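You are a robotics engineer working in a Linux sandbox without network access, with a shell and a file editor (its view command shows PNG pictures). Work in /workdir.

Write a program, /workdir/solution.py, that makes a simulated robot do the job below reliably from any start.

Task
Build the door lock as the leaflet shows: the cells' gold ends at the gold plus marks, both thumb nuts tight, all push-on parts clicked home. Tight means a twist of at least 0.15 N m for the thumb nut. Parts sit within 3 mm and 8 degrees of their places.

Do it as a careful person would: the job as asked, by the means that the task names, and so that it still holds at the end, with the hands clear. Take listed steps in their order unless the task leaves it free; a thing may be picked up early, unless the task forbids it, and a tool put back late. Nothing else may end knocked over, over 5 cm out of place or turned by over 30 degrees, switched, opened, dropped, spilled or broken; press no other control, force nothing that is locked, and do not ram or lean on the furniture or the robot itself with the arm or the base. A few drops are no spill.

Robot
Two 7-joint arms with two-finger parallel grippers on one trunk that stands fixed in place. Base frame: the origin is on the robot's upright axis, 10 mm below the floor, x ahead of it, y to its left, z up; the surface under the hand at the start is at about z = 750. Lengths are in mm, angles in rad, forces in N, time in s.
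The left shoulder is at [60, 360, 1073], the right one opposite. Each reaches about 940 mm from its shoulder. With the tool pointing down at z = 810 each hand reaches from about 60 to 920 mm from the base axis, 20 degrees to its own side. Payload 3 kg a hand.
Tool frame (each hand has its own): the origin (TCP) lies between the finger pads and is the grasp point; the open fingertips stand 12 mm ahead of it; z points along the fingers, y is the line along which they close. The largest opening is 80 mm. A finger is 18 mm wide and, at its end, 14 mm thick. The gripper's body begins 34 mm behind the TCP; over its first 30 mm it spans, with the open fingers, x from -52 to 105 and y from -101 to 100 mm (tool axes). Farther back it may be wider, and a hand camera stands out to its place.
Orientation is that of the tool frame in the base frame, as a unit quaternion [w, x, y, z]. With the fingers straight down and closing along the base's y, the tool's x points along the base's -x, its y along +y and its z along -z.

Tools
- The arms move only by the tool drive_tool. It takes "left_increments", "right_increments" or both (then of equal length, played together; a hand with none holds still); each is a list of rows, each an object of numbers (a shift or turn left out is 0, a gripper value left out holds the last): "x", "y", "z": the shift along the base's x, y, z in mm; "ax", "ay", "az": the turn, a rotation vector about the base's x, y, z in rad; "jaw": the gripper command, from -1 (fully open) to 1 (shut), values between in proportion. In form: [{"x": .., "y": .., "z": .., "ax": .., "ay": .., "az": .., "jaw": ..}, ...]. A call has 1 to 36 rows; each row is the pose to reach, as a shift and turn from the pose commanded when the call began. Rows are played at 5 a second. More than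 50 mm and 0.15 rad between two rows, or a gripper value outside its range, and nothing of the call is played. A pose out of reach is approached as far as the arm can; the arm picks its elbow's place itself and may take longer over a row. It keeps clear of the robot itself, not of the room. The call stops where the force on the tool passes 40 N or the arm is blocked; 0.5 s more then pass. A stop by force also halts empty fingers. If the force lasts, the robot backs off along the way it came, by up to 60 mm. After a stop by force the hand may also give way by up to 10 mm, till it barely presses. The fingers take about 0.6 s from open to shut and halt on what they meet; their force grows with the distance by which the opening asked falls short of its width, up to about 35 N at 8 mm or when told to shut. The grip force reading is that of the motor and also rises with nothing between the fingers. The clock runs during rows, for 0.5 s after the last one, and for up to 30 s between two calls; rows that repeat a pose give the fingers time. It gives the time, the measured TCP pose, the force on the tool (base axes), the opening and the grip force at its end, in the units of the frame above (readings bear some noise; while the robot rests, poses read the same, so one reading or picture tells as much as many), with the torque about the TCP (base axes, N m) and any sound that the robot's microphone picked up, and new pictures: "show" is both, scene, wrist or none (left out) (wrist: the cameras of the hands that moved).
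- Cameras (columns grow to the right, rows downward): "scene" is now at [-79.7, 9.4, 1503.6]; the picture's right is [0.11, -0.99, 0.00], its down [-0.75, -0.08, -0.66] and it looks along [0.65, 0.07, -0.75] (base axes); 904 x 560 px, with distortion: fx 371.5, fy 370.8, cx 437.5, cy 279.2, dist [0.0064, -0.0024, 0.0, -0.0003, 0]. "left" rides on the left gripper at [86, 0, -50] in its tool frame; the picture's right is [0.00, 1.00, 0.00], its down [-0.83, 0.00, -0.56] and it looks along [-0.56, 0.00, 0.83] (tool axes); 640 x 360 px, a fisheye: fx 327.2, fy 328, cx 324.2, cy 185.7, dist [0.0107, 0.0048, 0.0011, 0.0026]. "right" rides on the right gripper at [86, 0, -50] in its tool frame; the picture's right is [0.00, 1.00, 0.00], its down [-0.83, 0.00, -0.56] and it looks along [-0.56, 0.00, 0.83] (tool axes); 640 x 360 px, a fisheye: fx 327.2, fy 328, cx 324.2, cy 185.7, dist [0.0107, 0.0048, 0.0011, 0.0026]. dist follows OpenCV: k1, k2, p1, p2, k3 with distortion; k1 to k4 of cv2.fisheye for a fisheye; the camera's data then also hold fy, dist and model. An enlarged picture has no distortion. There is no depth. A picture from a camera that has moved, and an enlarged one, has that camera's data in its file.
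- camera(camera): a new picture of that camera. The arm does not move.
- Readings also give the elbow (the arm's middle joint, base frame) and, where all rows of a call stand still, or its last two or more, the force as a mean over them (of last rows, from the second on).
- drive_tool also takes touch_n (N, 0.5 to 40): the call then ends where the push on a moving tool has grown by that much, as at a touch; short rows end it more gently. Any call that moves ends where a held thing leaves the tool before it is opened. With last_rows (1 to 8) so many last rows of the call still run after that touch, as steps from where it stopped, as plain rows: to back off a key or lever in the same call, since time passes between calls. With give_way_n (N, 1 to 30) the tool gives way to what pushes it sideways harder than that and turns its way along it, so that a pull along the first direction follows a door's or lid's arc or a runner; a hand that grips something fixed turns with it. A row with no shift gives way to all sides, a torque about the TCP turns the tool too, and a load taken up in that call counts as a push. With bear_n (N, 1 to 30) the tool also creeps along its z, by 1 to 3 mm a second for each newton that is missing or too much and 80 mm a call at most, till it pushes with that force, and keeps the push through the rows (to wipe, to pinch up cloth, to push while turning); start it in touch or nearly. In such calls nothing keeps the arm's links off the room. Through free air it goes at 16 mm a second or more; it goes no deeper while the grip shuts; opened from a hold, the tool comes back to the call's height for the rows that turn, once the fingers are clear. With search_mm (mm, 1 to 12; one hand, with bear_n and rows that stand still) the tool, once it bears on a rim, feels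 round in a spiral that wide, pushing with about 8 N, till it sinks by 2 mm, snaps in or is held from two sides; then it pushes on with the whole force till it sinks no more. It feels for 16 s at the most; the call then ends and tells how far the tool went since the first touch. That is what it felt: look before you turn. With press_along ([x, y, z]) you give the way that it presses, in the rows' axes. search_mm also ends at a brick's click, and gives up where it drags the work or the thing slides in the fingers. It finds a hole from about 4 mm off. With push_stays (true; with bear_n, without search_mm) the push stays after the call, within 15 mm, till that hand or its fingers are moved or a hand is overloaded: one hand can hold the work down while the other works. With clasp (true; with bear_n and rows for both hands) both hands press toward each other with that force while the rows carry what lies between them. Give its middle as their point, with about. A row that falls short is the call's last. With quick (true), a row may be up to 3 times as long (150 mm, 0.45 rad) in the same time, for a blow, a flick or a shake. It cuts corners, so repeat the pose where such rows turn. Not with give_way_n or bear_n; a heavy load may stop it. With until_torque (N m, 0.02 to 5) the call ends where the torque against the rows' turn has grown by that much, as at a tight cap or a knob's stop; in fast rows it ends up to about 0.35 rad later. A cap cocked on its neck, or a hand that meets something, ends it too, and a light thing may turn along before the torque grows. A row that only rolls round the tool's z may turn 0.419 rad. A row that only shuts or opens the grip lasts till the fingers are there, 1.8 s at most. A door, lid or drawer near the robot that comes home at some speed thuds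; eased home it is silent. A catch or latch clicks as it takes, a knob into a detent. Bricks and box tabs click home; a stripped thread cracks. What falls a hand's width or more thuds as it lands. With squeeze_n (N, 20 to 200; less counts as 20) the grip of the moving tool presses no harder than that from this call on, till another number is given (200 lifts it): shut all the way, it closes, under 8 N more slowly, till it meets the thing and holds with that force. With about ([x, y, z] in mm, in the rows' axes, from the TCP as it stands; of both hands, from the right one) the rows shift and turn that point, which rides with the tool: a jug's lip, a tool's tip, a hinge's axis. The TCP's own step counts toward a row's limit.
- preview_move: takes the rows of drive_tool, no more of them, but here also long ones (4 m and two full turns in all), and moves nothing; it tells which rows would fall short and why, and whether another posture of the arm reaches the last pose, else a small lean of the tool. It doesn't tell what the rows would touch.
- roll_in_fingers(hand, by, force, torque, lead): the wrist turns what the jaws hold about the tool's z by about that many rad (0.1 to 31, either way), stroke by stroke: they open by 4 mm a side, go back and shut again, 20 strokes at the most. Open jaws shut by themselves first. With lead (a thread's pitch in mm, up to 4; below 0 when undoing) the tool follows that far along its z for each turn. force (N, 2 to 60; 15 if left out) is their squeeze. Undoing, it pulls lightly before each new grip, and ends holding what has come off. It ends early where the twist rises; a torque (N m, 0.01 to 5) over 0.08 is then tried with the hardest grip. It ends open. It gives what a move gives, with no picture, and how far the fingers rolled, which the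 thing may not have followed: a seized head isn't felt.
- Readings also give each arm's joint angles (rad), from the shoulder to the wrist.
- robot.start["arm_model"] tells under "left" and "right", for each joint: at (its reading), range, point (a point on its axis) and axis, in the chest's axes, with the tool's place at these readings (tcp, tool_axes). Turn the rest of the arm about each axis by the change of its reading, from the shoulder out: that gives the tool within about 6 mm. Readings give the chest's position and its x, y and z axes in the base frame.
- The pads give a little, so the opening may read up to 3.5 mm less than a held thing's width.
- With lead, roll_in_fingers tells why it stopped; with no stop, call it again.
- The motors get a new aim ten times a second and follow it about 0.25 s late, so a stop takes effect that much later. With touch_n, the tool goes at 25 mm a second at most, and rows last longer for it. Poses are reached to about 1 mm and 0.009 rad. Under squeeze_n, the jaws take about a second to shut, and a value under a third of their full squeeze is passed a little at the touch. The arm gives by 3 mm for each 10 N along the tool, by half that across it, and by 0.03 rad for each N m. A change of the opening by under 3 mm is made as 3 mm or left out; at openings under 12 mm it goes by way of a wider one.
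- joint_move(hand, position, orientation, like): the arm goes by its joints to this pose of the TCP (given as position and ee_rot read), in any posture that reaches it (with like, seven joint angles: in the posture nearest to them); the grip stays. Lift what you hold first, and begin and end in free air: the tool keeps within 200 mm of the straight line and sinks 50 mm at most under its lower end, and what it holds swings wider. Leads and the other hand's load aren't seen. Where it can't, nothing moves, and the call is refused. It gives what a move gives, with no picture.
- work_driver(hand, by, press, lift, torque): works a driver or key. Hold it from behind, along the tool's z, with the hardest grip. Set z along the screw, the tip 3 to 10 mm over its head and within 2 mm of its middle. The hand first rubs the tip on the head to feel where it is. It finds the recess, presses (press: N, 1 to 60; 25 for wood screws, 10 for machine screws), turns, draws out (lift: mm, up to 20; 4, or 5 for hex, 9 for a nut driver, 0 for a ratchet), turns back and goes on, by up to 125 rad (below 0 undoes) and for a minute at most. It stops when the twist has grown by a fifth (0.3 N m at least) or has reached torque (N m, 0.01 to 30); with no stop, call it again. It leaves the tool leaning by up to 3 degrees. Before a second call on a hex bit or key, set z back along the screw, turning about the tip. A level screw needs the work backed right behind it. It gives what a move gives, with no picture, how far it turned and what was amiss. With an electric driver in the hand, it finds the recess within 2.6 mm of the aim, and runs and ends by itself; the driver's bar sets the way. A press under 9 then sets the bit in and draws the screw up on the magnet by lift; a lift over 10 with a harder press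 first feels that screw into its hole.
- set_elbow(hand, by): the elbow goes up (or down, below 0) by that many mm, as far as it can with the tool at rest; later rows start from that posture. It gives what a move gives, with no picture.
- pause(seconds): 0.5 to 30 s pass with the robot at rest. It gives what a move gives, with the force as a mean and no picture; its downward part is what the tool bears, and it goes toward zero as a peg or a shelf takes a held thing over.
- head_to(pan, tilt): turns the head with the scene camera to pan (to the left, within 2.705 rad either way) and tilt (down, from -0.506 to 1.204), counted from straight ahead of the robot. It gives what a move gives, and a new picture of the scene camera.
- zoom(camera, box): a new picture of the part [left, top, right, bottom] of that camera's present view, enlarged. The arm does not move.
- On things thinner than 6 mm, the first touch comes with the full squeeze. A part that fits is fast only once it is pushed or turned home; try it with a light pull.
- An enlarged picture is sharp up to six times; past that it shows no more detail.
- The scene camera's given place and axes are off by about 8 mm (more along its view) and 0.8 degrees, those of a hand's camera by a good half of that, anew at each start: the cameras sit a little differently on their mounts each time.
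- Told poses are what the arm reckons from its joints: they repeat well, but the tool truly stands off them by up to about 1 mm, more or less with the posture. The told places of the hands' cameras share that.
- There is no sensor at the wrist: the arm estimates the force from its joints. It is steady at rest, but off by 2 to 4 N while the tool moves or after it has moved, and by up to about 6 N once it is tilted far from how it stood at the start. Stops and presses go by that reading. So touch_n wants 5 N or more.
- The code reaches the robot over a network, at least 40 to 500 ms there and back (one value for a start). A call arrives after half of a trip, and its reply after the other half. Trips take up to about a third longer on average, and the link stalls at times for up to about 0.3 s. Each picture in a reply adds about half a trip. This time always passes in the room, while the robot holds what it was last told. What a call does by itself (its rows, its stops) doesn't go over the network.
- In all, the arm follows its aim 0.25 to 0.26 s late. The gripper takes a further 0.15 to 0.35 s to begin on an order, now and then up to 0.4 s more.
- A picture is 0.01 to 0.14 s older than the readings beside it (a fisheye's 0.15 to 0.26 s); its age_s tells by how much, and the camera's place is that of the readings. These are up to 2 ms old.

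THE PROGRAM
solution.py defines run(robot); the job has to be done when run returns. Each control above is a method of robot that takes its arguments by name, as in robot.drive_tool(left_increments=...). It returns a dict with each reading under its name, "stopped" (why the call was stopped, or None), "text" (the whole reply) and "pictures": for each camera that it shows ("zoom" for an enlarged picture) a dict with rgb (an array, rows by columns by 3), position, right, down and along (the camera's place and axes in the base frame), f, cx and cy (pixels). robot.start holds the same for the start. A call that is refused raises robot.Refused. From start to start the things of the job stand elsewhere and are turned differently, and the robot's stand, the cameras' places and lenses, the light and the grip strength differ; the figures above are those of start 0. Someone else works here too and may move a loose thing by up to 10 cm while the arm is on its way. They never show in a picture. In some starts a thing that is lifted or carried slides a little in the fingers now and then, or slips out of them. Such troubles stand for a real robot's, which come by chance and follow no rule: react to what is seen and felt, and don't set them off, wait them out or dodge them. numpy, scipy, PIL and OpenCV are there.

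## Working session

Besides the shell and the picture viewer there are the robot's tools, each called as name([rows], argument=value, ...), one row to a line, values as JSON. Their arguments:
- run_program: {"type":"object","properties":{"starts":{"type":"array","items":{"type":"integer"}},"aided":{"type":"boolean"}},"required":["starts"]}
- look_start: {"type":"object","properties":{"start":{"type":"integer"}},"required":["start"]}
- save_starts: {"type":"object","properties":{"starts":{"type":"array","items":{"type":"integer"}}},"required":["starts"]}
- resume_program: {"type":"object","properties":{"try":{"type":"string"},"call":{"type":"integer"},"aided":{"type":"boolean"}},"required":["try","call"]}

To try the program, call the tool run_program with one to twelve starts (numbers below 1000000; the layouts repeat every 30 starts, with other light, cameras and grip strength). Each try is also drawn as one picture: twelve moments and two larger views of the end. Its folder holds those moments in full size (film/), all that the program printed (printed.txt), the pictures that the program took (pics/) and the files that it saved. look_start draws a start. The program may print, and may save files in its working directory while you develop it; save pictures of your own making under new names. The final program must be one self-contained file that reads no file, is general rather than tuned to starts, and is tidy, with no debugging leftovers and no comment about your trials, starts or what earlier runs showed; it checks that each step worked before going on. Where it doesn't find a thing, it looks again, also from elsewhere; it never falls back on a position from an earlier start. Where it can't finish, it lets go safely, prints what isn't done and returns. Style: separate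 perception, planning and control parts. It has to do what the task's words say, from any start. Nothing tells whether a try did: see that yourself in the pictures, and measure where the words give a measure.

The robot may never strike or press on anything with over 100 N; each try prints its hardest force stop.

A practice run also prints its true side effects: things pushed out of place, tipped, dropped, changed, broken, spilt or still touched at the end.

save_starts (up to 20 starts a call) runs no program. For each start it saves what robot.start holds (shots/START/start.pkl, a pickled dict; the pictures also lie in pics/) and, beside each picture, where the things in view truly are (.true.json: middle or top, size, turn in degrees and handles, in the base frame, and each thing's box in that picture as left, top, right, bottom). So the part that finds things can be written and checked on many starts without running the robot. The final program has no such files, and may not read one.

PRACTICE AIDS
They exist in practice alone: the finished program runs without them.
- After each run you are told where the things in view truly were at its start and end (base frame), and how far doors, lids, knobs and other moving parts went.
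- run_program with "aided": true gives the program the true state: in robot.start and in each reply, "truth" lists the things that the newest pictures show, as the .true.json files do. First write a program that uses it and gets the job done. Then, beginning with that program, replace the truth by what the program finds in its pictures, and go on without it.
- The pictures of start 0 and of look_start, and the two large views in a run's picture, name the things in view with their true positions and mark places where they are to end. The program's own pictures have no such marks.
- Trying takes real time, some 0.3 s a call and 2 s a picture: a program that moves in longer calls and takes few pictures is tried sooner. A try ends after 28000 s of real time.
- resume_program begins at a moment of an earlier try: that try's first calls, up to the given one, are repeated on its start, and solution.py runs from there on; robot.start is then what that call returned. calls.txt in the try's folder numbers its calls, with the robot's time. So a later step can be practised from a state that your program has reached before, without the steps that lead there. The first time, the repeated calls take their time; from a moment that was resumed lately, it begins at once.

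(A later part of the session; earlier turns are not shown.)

run_program(starts=[192,193,194,195,196,197,198,199,200,201,202,203])

```text
start 192: the program ran to its end; ended at 1316 s after 748 calls; force stops 0; side effects: none; picture: runs/042_start192/film.png
truly, at the start (base frame, mm): door lock case middle [660.0, -58.0, 762.0], turned -88.0 degrees; steel deadbolt middle [530.0, -129.0, 752.0], turned 117.0 degrees; black spindle gear middle [812.0, -64.0, 761.0], turned -166.0 degrees; white drive gear middle [828.0, 8.0, 752.0], turned 65.0 degrees; yellow worm gear middle [626.0, 185.0, 752.0], turned 163.0 degrees; green circuit board middle [652.0, 416.0, 749.0], turned -80.0 degrees; gear cover middle [459.0, 57.0, 755.0], turned -14.0 degrees; penlight cell middle [642.0, -237.0, 753.0], turned -92.0 degrees; penlight cell middle [641.0, -272.0, 753.0], turned -92.0 degrees; penlight cell middle [640.0, -306.0, 753.0], turned -92.0 degrees; penlight cell middle [639.0, -341.0, 753.0], turned -92.0 degrees; small motor middle [741.0, 82.0, 750.0], turned 41.0 degrees; red heat sensor middle [477.0, 241.0, 748.0], turned 6.0 degrees; thumb nut middle [568.0, -67.0, 748.0], turned 88.0 degrees; thumb nut middle [444.0, -173.0, 748.0], turned -96.0 degrees; bronze knob middle [649.0, -486.0, 751.0], turned 2.0 degrees
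truly, at the end (base frame, mm): door lock case middle [636.0, 57.0, 762.0], turned -65.0 degrees; steel deadbolt middle [636.0, 142.0, 757.0], turned -65.0 degrees; black spindle gear middle [611.0, 107.0, 765.0], turned -161.0 degrees; white drive gear middle [626.0, 75.0, 757.0], turned 98.0 degrees; yellow worm gear middle [617.0, 51.0, 757.0], turned 149.0 degrees; green circuit board middle [663.0, 82.0, 757.0], turned -65.0 degrees; gear cover middle [619.0, 95.0, 769.0], turned -66.0 degrees; penlight cell middle [632.0, 16.0, 754.0], turned -65.0 degrees; penlight cell middle [639.0, 0.0, 754.0], turned 115.0 degrees; penlight cell middle [647.0, -16.0, 754.0], turned -66.0 degrees; penlight cell middle [654.0, -32.0, 754.0], turned 114.0 degrees; small motor middle [592.0, 58.0, 755.0], turned -65.0 degrees; red heat sensor middle [573.0, 96.0, 756.0], turned -40.0 degrees; thumb nut middle [561.0, 119.0, 778.0], turned 37.0 degrees; thumb nut middle [646.0, 55.0, 778.0], turned -131.0 degrees; bronze knob middle [611.0, 107.0, 781.0], turned 57.0 degrees
#748 The door lock is built.

start 193: the program ran to its end; ended at 1450 s after 781 calls; force stops 0; side effects: none; picture: runs/042_start193/film.png
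truly, at the start (base frame, mm): door lock case middle [466.0, 85.0, 755.0], turned 60.0 degrees; steel deadbolt middle [416.0, 266.0, 745.0], turned -19.0 degrees; black spindle gear middle [808.0, 28.0, 753.0], turned -114.0 degrees; white drive gear middle [678.0, 138.0, 745.0], turned -60.0 degrees; yellow worm gear middle [781.0, 95.0, 745.0], turned -73.0 degrees; green circuit board middle [682.0, 536.0, 742.0], turned 29.0 degrees; gear cover middle [718.0, 250.0, 748.0], turned -167.0 degrees; penlight cell middle [683.0, -151.0, 747.0], turned -77.0 degrees; penlight cell middle [691.0, -184.0, 747.0], turned -77.0 degrees; penlight cell middle [699.0, -216.0, 747.0], turned -77.0 degrees; penlight cell middle [707.0, -249.0, 747.0], turned -77.0 degrees; small motor middle [667.0, -9.0, 743.0], turned 141.0 degrees; red heat sensor middle [603.0, 181.0, 741.0], turned 0.0 degrees; thumb nut middle [586.0, -115.0, 741.0], turned 130.0 degrees; thumb nut middle [634.0, -79.0, 741.0], turned -96.0 degrees; bronze knob middle [617.0, -340.0, 744.0], turned 66.0 degrees
truly, at the end (base frame, mm): door lock case middle [469.0, 81.0, 755.0], turned 60.0 degrees; steel deadbolt middle [402.0, 33.0, 750.0], turned 60.0 degrees; black spindle gear middle [444.0, 33.0, 758.0], turned -138.0 degrees; white drive gear middle [461.0, 62.0, 749.0], turned -71.0 degrees; yellow worm gear middle [484.0, 69.0, 749.0], turned -63.0 degrees; green circuit board middle [434.0, 88.0, 750.0], turned 60.0 degrees; gear cover middle [449.0, 46.0, 762.0], turned 60.0 degrees; penlight cell middle [530.0, 145.0, 747.0], turned -120.0 degrees; penlight cell middle [522.0, 130.0, 747.0], turned 60.0 degrees; penlight cell middle [513.0, 115.0, 747.0], turned -120.0 degrees;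 penlight cell middle [505.0, 100.0, 747.0], turned 60.0 degrees; small motor middle [493.0, 46.0, 748.0], turned 60.0 degrees; red heat sensor middle [473.0, 9.0, 749.0], turned -71.0 degrees; thumb nut middle [462.0, -12.0, 770.0], turned -172.0 degrees; thumb nut middle [466.0, 90.0, 770.0], turned -37.0 degrees; bronze knob middle [444.0, 33.0, 773.0], turned 117.0 degrees
#781 The door lock is built.

start 194: the program ran to its end; ended at 1167 s after 733 calls; force stops 0; side effects: none; picture: runs/042_start194/film.png
truly, at the start (base frame, mm): door lock case middle [716.0, -5.0, 762.0], turned -80.0 degrees; steel deadbolt middle [537.0, 143.0, 752.0], turned 176.0 degrees; black spindle gear middle [688.0, 280.0, 761.0], turned 113.0 degrees; white drive gear middle [871.0, 54.0, 752.0], turned 121.0 degrees; yellow worm gear middle [683.0, 177.0, 752.0], turned 72.0 degrees; green circuit board middle [894.0, 169.0, 749.0], turned -101.0 degrees; gear cover middle [940.0, 346.0, 755.0], turned 161.0 degrees; penlight cell middle [596.0, -164.0, 753.0], turned -94.0 degrees; penlight cell middle [594.0, -196.0, 753.0], turned -94.0 degrees; penlight cell middle [592.0, -227.0, 753.0], turned -94.0 degrees; penlight cell middle [590.0, -258.0, 753.0], turned -94.0 degrees; small motor middle [825.0, 434.0, 750.0], turned -101.0 degrees; red heat sensor middle [721.0, 174.0, 749.0], turned 163.0 degrees; thumb nut middle [541.0, -99.0, 749.0], turned 148.0 degrees; thumb nut middle [506.0, -260.0, 749.0], turned -14.0 degrees; bronze knob middle [771.0, -232.0, 751.0], turned 54.0 degrees
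truly, at the end (base frame, mm): door lock case middle [636.0, 1.0, 762.0], turned -80.0 degrees; steel deadbolt middle [656.0, 84.0, 757.0], turned -79.0 degrees; black spindle gear middle [623.0, 57.0, 766.0], turned 102.0 degrees; white drive gear middle [630.0, 21.0, 757.0], turned 117.0 degrees; yellow worm gear middle [615.0, 1.0, 757.0], turned 45.0 degrees; green circuit board middle [668.0, 19.0, 758.0], turned -79.0 degrees; gear cover middle [628.0, 42.0, 770.0], turned -79.0 degrees; penlight cell middle [631.0, -88.0, 754.0], turned 100.0 degrees; penlight cell middle [628.0, -71.0, 754.0], turned -79.0 degrees; penlight cell middle [625.0, -54.0, 754.0], turned 100.0 degrees; penlight cell middle [622.0, -37.0, 754.0], turned -80.0 degrees; small motor middle [593.0, 13.0, 755.0], turned -79.0 degrees; red heat sensor middle [584.0, 55.0, 756.0], turned -32.0 degrees; thumb nut middle [579.0, 80.0, 778.0], turned 169.0 degrees; thumb nut middle [644.0, -3.0, 778.0], turned 7.0 degrees; bronze knob middle [623.0, 57.0, 781.0], turned 75.0 degrees
#733 The door lock is built.

start 195: the program ran to its end; ended at 1542 s after 858 calls; force stops 0; side effects: none; picture: runs/042_start195/film.png
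truly, at the start (base frame, mm): door lock case middle [671.0, 114.0, 756.0], turned -71.0 degrees; steel deadbolt middle [840.0, 138.0, 745.0], turned 66.0 degrees; black spindle gear middle [451.0, 178.0, 754.0], turned 41.0 degrees; white drive gear middle [653.0, 345.0, 745.0], turned 68.0 degrees; yellow worm gear middle [709.0, 490.0, 745.0], turned 21.0 degrees; green circuit board middle [613.0, 485.0, 742.0], turned 50.0 degrees; gear cover middle [782.0, 370.0, 748.0], turned 7.0 degrees; penlight cell middle [718.0, -45.0, 747.0], turned -95.0 degrees; penlight cell middle [715.0, -77.0, 747.0], turned -95.0 degrees; penlight cell middle [712.0, -108.0, 747.0], turned -95.0 degrees; penlight cell middle [709.0, -140.0, 747.0], turned -95.0 degrees; small motor middle [551.0, 376.0, 743.0], turned 119.0 degrees; red heat sensor middle [673.0, 541.0, 742.0], turned -47.0 degrees; thumb nut middle [618.0, -33.0, 742.0], turned 10.0 degrees; thumb nut middle [559.0, -42.0, 742.0], turned 46.0 degrees; bronze knob middle [528.0, -113.0, 744.0], turned 29.0 degrees
truly, at the end (base frame, mm): door lock case middle [560.0, 80.0, 756.0], turned 17.0 degrees; steel deadbolt middle [473.0, 91.0, 750.0], turned 17.0 degrees; black spindle gear middle [505.0, 62.0, 759.0], turned 46.0 degrees; white drive gear middle [539.0, 72.0, 750.0], turned 82.0 degrees; yellow worm gear middle [562.0, 60.0, 750.0], turned -39.0 degrees; green circuit board middle [538.0, 111.0, 751.0], turned 17.0 degrees; gear cover middle [518.0, 68.0, 763.0], turned 17.0 degrees; penlight cell middle [618.0, 76.0, 748.0], turned -163.0 degrees; penlight cell middle [652.0, 85.0, 748.0], turned -164.0 degrees; penlight cell middle [601.0, 70.0, 748.0], turned 17.0 degrees; penlight cell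 middle [635.0, 81.0, 748.0], turned 17.0 degrees; small motor middle [552.0, 36.0, 749.0], turned 15.0 degrees; red heat sensor middle [511.0, 22.0, 750.0], turned -123.0 degrees; thumb nut middle [563.0, 90.0, 772.0], turned 69.0 degrees; thumb nut middle [486.0, 13.0, 772.0], turned 107.0 degrees; bronze knob middle [505.0, 62.0, 775.0], turned 45.0 degrees
#858 The door lock is built.

start 196: the program ran to its end; ended at 1365 s after 712 calls; force stops 0; side effects: none; picture: runs/042_start196/film.png
truly, at the start (base frame, mm): door lock case middle [672.0, 28.0, 756.0], turned -92.0 degrees; steel deadbolt middle [551.0, 29.0, 745.0], turned 39.0 degrees; black spindle gear middle [812.0, 144.0, 754.0], turned 153.0 degrees; white drive gear middle [844.0, 312.0, 745.0], turned 9.0 degrees; yellow worm gear middle [512.0, 247.0, 745.0], turned -40.0 degrees; green circuit board middle [803.0, 243.0, 742.0], turned -9.0 degrees; gear cover middle [623.0, 278.0, 748.0], turned -84.0 degrees; penlight cell middle [666.0, -150.0, 747.0], turned -95.0 degrees; penlight cell middle [663.0, -183.0, 747.0], turned -95.0 degrees; penlight cell middle [660.0, -216.0, 747.0], turned -95.0 degrees; penlight cell middle [657.0, -249.0, 747.0], turned -95.0 degrees; small motor middle [732.0, 442.0, 743.0], turned -131.0 degrees; red heat sensor middle [613.0, 185.0, 742.0], turned -29.0 degrees; thumb nut middle [567.0, -250.0, 742.0], turned -47.0 degrees; thumb nut middle [474.0, -203.0, 742.0], turned -41.0 degrees; bronze knob middle [555.0, -458.0, 744.0], turned -19.0 degrees
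truly, at the end (base frame, mm): door lock case middle [400.0, 21.0, 756.0], turned -92.0 degrees; steel deadbolt middle [439.0, 98.0, 750.0], turned -92.0 degrees; black spindle gear middle [401.0, 78.0, 759.0], turned 138.0 degrees; white drive gear middle [399.0, 42.0, 750.0], turned -60.0 degrees; yellow worm gear middle [380.0, 25.0, 750.0], turned -81.0 degrees; green circuit board middle [437.0, 31.0, 751.0], turned -92.0 degrees; gear cover middle [402.0, 63.0, 763.0], turned -93.0 degrees; penlight cell middle [377.0, -14.0, 748.0], turned -92.0 degrees; penlight cell middle [376.0, -32.0, 748.0], turned 88.0 degrees; penlight cell middle [376.0, -50.0, 748.0], turned -92.0 degrees; penlight cell middle [375.0, -68.0, 748.0], turned 87.0 degrees; small motor middle [360.0, 42.0, 749.0], turned -92.0 degrees; red heat sensor middle [361.0, 86.0, 749.0], turned -3.0 degrees; thumb nut middle [407.0, 14.0, 772.0], turned 160.0 degrees; thumb nut middle [361.0, 112.0, 772.0], turned -180.0 degrees; bronze knob middle [401.0, 78.0, 775.0], turned 69.0 degrees
#712 The door lock is built.

start 197: the program ran to its end; ended at 1361 s after 773 calls; force stops 0; side effects: none; picture: runs/042_start197/film.png
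truly, at the start (base frame, mm): door lock case middle [594.0, -42.0, 757.0], turned -173.0 degrees; steel deadbolt middle [808.0, -12.0, 747.0], turned 129.0 degrees; black spindle gear middle [837.0, 102.0, 756.0], turned -165.0 degrees; white drive gear middle [635.0, 65.0, 747.0], turned 41.0 degrees; yellow worm gear middle [807.0, 347.0, 747.0], turned 2.0 degrees; green circuit board middle [659.0, 274.0, 744.0], turned -38.0 degrees; gear cover middle [841.0, 240.0, 750.0], turned -65.0 degrees; penlight cell middle [765.0, -206.0, 749.0], turned -80.0 degrees; penlight cell middle [771.0, -238.0, 749.0], turned -80.0 degrees; penlight cell middle [776.0, -270.0, 749.0], turned -80.0 degrees; penlight cell middle [782.0, -302.0, 749.0], turned -80.0 degrees; small motor middle [455.0, 205.0, 746.0], turned 169.0 degrees; red heat sensor middle [729.0, 190.0, 744.0], turned -47.0 degrees; thumb nut middle [696.0, -290.0, 744.0], turned 155.0 degrees; thumb nut middle [626.0, -313.0, 744.0], turned 81.0 degrees; bronze knob middle [666.0, -199.0, 746.0], turned -55.0 degrees
truly, at the end (base frame, mm): door lock case middle [594.0, -47.0, 757.0], turned -173.0 degrees; steel deadbolt middle [675.0, -72.0, 752.0], turned -172.0 degrees; black spindle gear middle [649.0, -38.0, 761.0], turned -178.0 degrees; white drive gear middle [615.0, -43.0, 752.0], turned -24.0 degrees; yellow worm gear middle [595.0, -27.0, 752.0], turned -72.0 degrees; green circuit board middle [610.0, -80.0, 753.0], turned -173.0 degrees; gear cover middle [635.0, -42.0, 765.0], turned -172.0 degrees; penlight cell middle [556.0, -30.0, 750.0], turned -172.0 degrees; penlight cell middle [523.0, -35.0, 750.0], turned -172.0 degrees; penlight cell middle [540.0, -32.0, 750.0], turned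 7.0 degrees; penlight cell middle [505.0, -37.0, 750.0], turned 9.0 degrees; small motor middle [608.0, -6.0, 751.0], turned -172.0 degrees; red heat sensor middle [650.0, 1.0, 752.0], turned -53.0 degrees; thumb nut middle [589.0, -56.0, 773.0], turned 168.0 degrees; thumb nut middle [674.0, 5.0, 773.0], turned 93.0 degrees; bronze knob middle [649.0, -38.0, 776.0], turned -46.0 degrees
#773 The door lock is built.

start 198: the program ran to its end; ended at 1182 s after 726 calls; force stops 0; side effects: none; picture: runs/042_start198/film.png
truly, at the start (base frame, mm): door lock case middle [658.0, 34.0, 762.0], turned 95.0 degrees; steel deadbolt middle [586.0, -110.0, 752.0], turned 27.0 degrees; black spindle gear middle [677.0, 339.0, 760.0], turned 54.0 degrees; white drive gear middle [673.0, 271.0, 752.0], turned -126.0 degrees; yellow worm gear middle [695.0, 183.0, 752.0], turned 42.0 degrees; green circuit board middle [631.0, 188.0, 749.0], turned -6.0 degrees; gear cover middle [846.0, 116.0, 755.0], turned 20.0 degrees; penlight cell middle [710.0, -133.0, 753.0], turned -82.0 degrees; penlight cell middle [714.0, -166.0, 753.0], turned -82.0 degrees; penlight cell middle [718.0, -199.0, 753.0], turned -82.0 degrees; penlight cell middle [723.0, -232.0, 753.0], turned -82.0 degrees; small motor middle [548.0, 187.0, 750.0], turned 104.0 degrees; red heat sensor middle [561.0, 292.0, 748.0], turned -64.0 degrees; thumb nut middle [509.0, -159.0, 748.0], turned -34.0 degrees; thumb nut middle [529.0, -229.0, 748.0], turned -42.0 degrees; bronze knob middle [555.0, -410.0, 751.0], turned -79.0 degrees
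truly, at the end (base frame, mm): door lock case middle [656.0, 37.0, 762.0], turned 94.0 degrees; steel deadbolt middle [628.0, -42.0, 757.0], turned 95.0 degrees; black spindle gear middle [661.0, -18.0, 765.0], turned 34.0 degrees; white drive gear middle [659.0, 17.0, 756.0], turned -151.0 degrees; yellow worm gear middle [675.0, 35.0, 756.0], turned 15.0 degrees; green circuit board middle [623.0, 23.0, 757.0], turned 94.0 degrees; gear cover middle [658.0, -3.0, 769.0], turned 95.0 degrees; penlight cell middle [675.0, 73.0, 754.0], turned 94.0 degrees; penlight cell middle [671.0, 123.0, 754.0], turned -86.0 degrees; penlight cell middle [672.0, 106.0, 754.0], turned 94.0 degrees; penlight cell middle [673.0, 89.0, 754.0], turned -86.0 degrees; small motor middle [695.0, 21.0, 755.0], turned 94.0 degrees; red heat sensor middle [700.0, -21.0, 756.0], turned -54.0 degrees; thumb nut middle [648.0, 42.0, 777.0], turned 139.0 degrees; thumb nut middle [703.0, -45.0, 777.0], turned 118.0 degrees; bronze knob middle [661.0, -18.0, 780.0], turned -45.0 degrees
#726 The door lock is built.

start 199: the program ran to its end; ended at 1156 s after 713 calls; force stops 0; side effects: none; picture: runs/042_start199/film.png
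truly, at the start (base frame, mm): door lock case middle [721.0, -30.0, 767.0], turned -33.0 degrees; steel deadbolt middle [449.0, -13.0, 757.0], turned -148.0 degrees; black spindle gear middle [775.0, 151.0, 765.0], turned 47.0 degrees; white drive gear middle [449.0, 106.0, 757.0], turned -143.0 degrees; yellow worm gear middle [873.0, 269.0, 757.0], turned 28.0 degrees; green circuit board middle [733.0, 313.0, 754.0], turned -175.0 degrees; gear cover middle [646.0, 154.0, 760.0], turned -82.0 degrees; penlight cell middle [641.0, -205.0, 758.0], turned -79.0 degrees; penlight cell middle [648.0, -237.0, 758.0], turned -79.0 degrees; penlight cell middle [654.0, -270.0, 758.0], turned -79.0 degrees; penlight cell middle [660.0, -302.0, 758.0], turned -79.0 degrees; small motor middle [573.0, 374.0, 755.0], turned -21.0 degrees; red heat sensor middle [603.0, 274.0, 753.0], turned 150.0 degrees; thumb nut middle [437.0, -195.0, 753.0], turned -171.0 degrees; thumb nut middle [521.0, -263.0, 753.0], turned -88.0 degrees; bronze knob middle [613.0, -550.0, 755.0], turned 52.0 degrees
truly, at the end (base frame, mm): door lock case middle [618.0, 4.0, 767.0], turned -4.0 degrees; steel deadbolt middle [543.0, 45.0, 762.0], turned -5.0 degrees; black spindle gear middle [562.0, 6.0, 770.0], turned 22.0 degrees; white drive gear middle [597.0, 4.0, 762.0], turned -54.0 degrees; yellow worm gear middle [613.0, -16.0, 762.0], turned -60.0 degrees; green circuit board middle [609.0, 40.0, 762.0], turned -5.0 degrees; gear cover middle [578.0, 7.0, 774.0], turned -5.0 degrees; penlight cell middle [652.0, -20.0, 759.0], turned -5.0 degrees; penlight cell middle [705.0, -24.0, 759.0], turned 176.0 degrees; penlight cell middle [669.0, -21.0, 759.0], turned 176.0 degrees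; penlight cell middle [687.0, -22.0, 759.0], turned -4.0 degrees; small motor middle [596.0, -34.0, 760.0], turned -4.0 degrees; red heat sensor middle [553.0, -32.0, 761.0], turned -33.0 degrees; thumb nut middle [625.0, 11.0, 783.0], turned 114.0 degrees; thumb nut middle [527.0, -31.0, 783.0], turned -158.0 degrees; bronze knob middle [562.0, 6.0, 786.0], turned 106.0 degrees
#713 The door lock is built.

start 200: the program ran to its end; ended at 2049 s after 947 calls; force stops 2, the hardest at 40 N; side effects: none; picture: runs/042_start200/film.png
truly, at the start (base frame, mm): door lock case middle [629.0, -8.0, 756.0], turned -170.0 degrees; steel deadbolt middle [610.0, 441.0, 746.0], turned 11.0 degrees; black spindle gear middle [772.0, 405.0, 755.0], turned 145.0 degrees; white drive gear middle [642.0, 373.0, 745.0], turned 80.0 degrees; yellow worm gear middle [669.0, 166.0, 745.0], turned -68.0 degrees; green circuit board middle [742.0, 295.0, 742.0], turned 118.0 degrees; gear cover middle [882.0, 195.0, 749.0], turned 12.0 degrees; penlight cell middle [731.0, -144.0, 746.0], turned -87.0 degrees; penlight cell middle [733.0, -177.0, 746.0], turned -87.0 degrees; penlight cell middle [735.0, -210.0, 746.0], turned -87.0 degrees; penlight cell middle [737.0, -243.0, 746.0], turned -87.0 degrees; small motor middle [644.0, 259.0, 744.0], turned 51.0 degrees; red heat sensor middle [479.0, 239.0, 742.0], turned -101.0 degrees; thumb nut middle [659.0, -202.0, 742.0], turned 124.0 degrees; thumb nut middle [531.0, -286.0, 742.0], turned 55.0 degrees; bronze knob middle [814.0, -391.0, 744.0], turned 36.0 degrees
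truly, at the end (base frame, mm): door lock case middle [628.0, -12.0, 756.0], turned -170.0 degrees; steel deadbolt middle [717.0, -35.0, 751.0], turned -169.0 degrees; black spindle gear middle [687.0, 1.0, 760.0], turned 107.0 degrees; white drive gear middle [650.0, -7.0, 751.0], turned 91.0 degrees; yellow worm gear middle [628.0, 9.0, 751.0], turned -137.0 degrees; green circuit board middle [647.0, -47.0, 751.0], turned -169.0 degrees; gear cover middle [672.0, -4.0, 764.0], turned -170.0 degrees; penlight cell middle [590.0, 7.0, 754.0], turned -156.0 degrees; penlight cell middle [733.0, -177.0, 746.0], turned -87.0 degrees; penlight cell middle [735.0, -210.0, 746.0], turned -87.0 degrees; penlight cell middle [737.0, -243.0, 746.0], turned -87.0 degrees; small motor middle [641.0, 33.0, 749.0], turned -170.0 degrees; red heat sensor middle [687.0, 43.0, 750.0], turned -46.0 degrees; thumb nut middle [713.0, 48.0, 773.0], turned -32.0 degrees; thumb nut middle [623.0, -21.0, 773.0], turned 84.0 degrees; bronze knob middle [687.0, 1.0, 777.0], turned 76.0 degrees
#947 Not done: cell, cell, cell, cell, battery cover

start 201: the program ran to its end; ended at 1386 s after 711 calls; force stops 0; side effects: none; picture: runs/042_start201/film.png
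truly, at the start (base frame, mm): door lock case middle [810.0, 22.0, 763.0], turned -118.0 degrees; steel deadbolt middle [644.0, 169.0, 753.0], turned -80.0 degrees; black spindle gear middle [512.0, 310.0, 762.0], turned -178.0 degrees; white drive gear middle [824.0, 292.0, 753.0], turned -103.0 degrees; yellow worm gear middle [524.0, 63.0, 753.0], turned 72.0 degrees; green circuit board middle [584.0, 466.0, 750.0], turned 67.0 degrees; gear cover middle [713.0, 424.0, 756.0], turned -9.0 degrees; penlight cell middle [684.0, -144.0, 754.0], turned -78.0 degrees; penlight cell middle [692.0, -179.0, 754.0], turned -78.0 degrees; penlight cell middle [699.0, -213.0, 754.0], turned -78.0 degrees; penlight cell middle [706.0, -248.0, 754.0], turned -78.0 degrees; small motor middle [753.0, 192.0, 751.0], turned -74.0 degrees; red heat sensor middle [527.0, 359.0, 749.0], turned -150.0 degrees; thumb nut middle [514.0, -12.0, 749.0], turned 154.0 degrees; thumb nut middle [577.0, -217.0, 749.0], turned -78.0 degrees; bronze knob middle [611.0, -318.0, 752.0], turned 166.0 degrees
truly, at the end (base frame, mm): door lock case middle [438.0, 141.0, 763.0], turned -117.0 degrees; steel deadbolt middle [504.0, 193.0, 758.0], turned -117.0 degrees; black spindle gear middle [461.0, 191.0, 766.0], turned 171.0 degrees; white drive gear middle [445.0, 160.0, 758.0], turned -133.0 degrees; yellow worm gear middle [422.0, 152.0, 758.0], turned 97.0 degrees; green circuit board middle [474.0, 135.0, 758.0], turned -116.0 degrees; gear cover middle [456.0, 177.0, 770.0], turned -117.0 degrees; penlight cell middle [396.0, 104.0, 755.0], turned 63.0 degrees; penlight cell middle [389.0, 88.0, 755.0], turned -116.0 degrees; penlight cell middle [381.0, 73.0, 755.0], turned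 63.0 degrees; penlight cell middle [404.0, 119.0, 755.0], turned -117.0 degrees; small motor middle [412.0, 175.0, 756.0], turned -117.0 degrees; red heat sensor middle [429.0, 214.0, 757.0], turned 126.0 degrees; thumb nut middle [440.0, 237.0, 778.0], turned -30.0 degrees; thumb nut middle [442.0, 132.0, 778.0], turned 114.0 degrees; bronze knob middle [461.0, 191.0, 782.0], turned -146.0 degrees
#711 The door lock is built.

start 202: the program ran to its end; ended at 1791 s after 925 calls; force stops 1, the hardest at 40 N; side effects: none; picture: runs/042_start202/film.png
truly, at the start (base frame, mm): door lock case middle [643.0, 177.0, 760.0], turned -83.0 degrees; steel deadbolt middle [573.0, 565.0, 750.0], turned 162.0 degrees; black spindle gear middle [562.0, 685.0, 759.0], turned -133.0 degrees; white drive gear middle [516.0, 266.0, 750.0], turned -21.0 degrees; yellow worm gear middle [467.0, 269.0, 750.0], turned -155.0 degrees; green circuit board middle [645.0, 576.0, 747.0], turned 82.0 degrees; gear cover middle [620.0, 408.0, 753.0], turned 166.0 degrees; penlight cell middle [600.0, -11.0, 752.0], turned -95.0 degrees; penlight cell middle [598.0, -44.0, 752.0], turned -95.0 degrees; penlight cell middle [595.0, -77.0, 752.0], turned -95.0 degrees; penlight cell middle [592.0, -110.0, 752.0], turned -95.0 degrees; small motor middle [535.0, 148.0, 748.0], turned 12.0 degrees; red heat sensor middle [399.0, 145.0, 747.0], turned -135.0 degrees; thumb nut middle [687.0, -5.0, 747.0], turned -74.0 degrees; thumb nut middle [461.0, 7.0, 747.0], turned 105.0 degrees; bronze knob middle [801.0, -200.0, 749.0], turned -70.0 degrees
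truly, at the end (base frame, mm): door lock case middle [384.0, -60.0, 760.0], turned -86.0 degrees; steel deadbolt middle [413.0, 17.0, 755.0], turned -86.0 degrees; black spindle gear middle [379.0, -6.0, 763.0], turned 147.0 degrees; white drive gear middle [381.0, -40.0, 755.0], turned -70.0 degrees; yellow worm gear middle [365.0, -58.0, 755.0], turned 143.0 degrees; green circuit board middle [417.0, -46.0, 756.0], turned -85.0 degrees; gear cover middle [382.0, -20.0, 767.0], turned -86.0 degrees; penlight cell middle [367.0, -96.0, 752.0], turned -86.0 degrees; penlight cell middle [368.0, -112.0, 752.0], turned 94.0 degrees; penlight cell middle [369.0, -130.0, 752.0], turned -86.0 degrees; penlight cell middle [370.0, -147.0, 752.0], turned 94.0 degrees; small motor middle [345.0, -44.0, 753.0], turned -86.0 degrees; red heat sensor middle [340.0, -3.0, 754.0], turned 82.0 degrees; thumb nut middle [392.0, -65.0, 775.0], turned 161.0 degrees; thumb nut middle [338.0, 22.0, 775.0], turned 26.0 degrees; bronze knob middle [379.0, -6.0, 778.0], turned -52.0 degrees
#925 The door lock is built.

start 203: the program ran to its end; ended at 1181 s after 745 calls; force stops 0; side effects: none; picture: runs/042_start203/film.png
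truly, at the start (base frame, mm): door lock case middle [640.0, 170.0, 758.0], turned -86.0 degrees; steel deadbolt middle [851.0, 491.0, 748.0], turned -153.0 degrees; black spindle gear middle [403.0, 146.0, 757.0], turned -123.0 degrees; white drive gear middle [525.0, 25.0, 748.0], turned -149.0 degrees; yellow worm gear middle [584.0, 547.0, 748.0], turned -22.0 degrees; green circuit board middle [707.0, 534.0, 744.0], turned 144.0 degrees; gear cover middle [672.0, 406.0, 751.0], turned -67.0 degrees; penlight cell middle [674.0, -65.0, 749.0], turned -97.0 degrees; penlight cell middle [670.0, -98.0, 749.0], turned -97.0 degrees; penlight cell middle [666.0, -132.0, 749.0], turned -97.0 degrees; penlight cell middle [662.0, -166.0, 749.0], turned -97.0 degrees; small motor middle [388.0, 252.0, 746.0], turned 136.0 degrees; red heat sensor middle [805.0, 120.0, 744.0], turned 104.0 degrees; thumb nut middle [456.0, 56.0, 744.0], turned 3.0 degrees; thumb nut middle [418.0, -129.0, 744.0], turned -132.0 degrees; bronze knob middle [805.0, -265.0, 746.0], turned -115.0 degrees
truly, at the end (base frame, mm): door lock case middle [601.0, 100.0, 758.0], turned -56.0 degrees; steel deadbolt middle [587.0, 190.0, 753.0], turned -56.0 degrees; black spindle gear middle [566.0, 149.0, 762.0], turned -125.0 degrees; white drive gear middle [587.0, 117.0, 753.0], turned -121.0 degrees; yellow worm gear middle [581.0, 92.0, 753.0], turned -45.0 degrees; green circuit board middle [625.0, 130.0, 754.0], turned -56.0 degrees; gear cover middle [577.0, 136.0, 766.0], turned -57.0 degrees; penlight cell middle [604.0, 57.0, 750.0], turned -56.0 degrees; penlight cell middle [624.0, 26.0, 750.0], turned -56.0 degrees; penlight cell middle [613.0, 42.0, 750.0], turned 124.0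 degrees; penlight cell middle [634.0, 11.0, 750.0], turned 124.0 degrees; small motor middle [555.0, 94.0, 751.0], turned -56.0 degrees; red heat sensor middle [528.0, 131.0, 752.0], turned -63.0 degrees; thumb nut middle [611.0, 100.0, 775.0], turned 9.0 degrees; thumb nut middle [513.0, 153.0, 775.0], turned -107.0 degrees; bronze knob middle [566.0, 149.0, 779.0], turned -86.0 degrees
#745 The door lock is built.
```

```bash
cd /workdir && ls runs | tail -15 && wc -l src/*.py
```

```text
041_start189
041_start190
041_start191
042_start192
042_start193
042_start194
042_start195
042_start196
042_start197
042_start198
042_start199
042_start200
042_start201
042_start202
042_start203
   122 src/a_head.py
   289 src/b_shape.py
   244 src/c_parts.py
   285 src/d_view.py
   203 src/e_survey.py
    85 src/f_calib.py
   148 src/f_search.py
   151 src/g_scene.py
   452 src/h_reach.py
   198 src/m_control.py
   437 src/p_job.py
  2614 total
```

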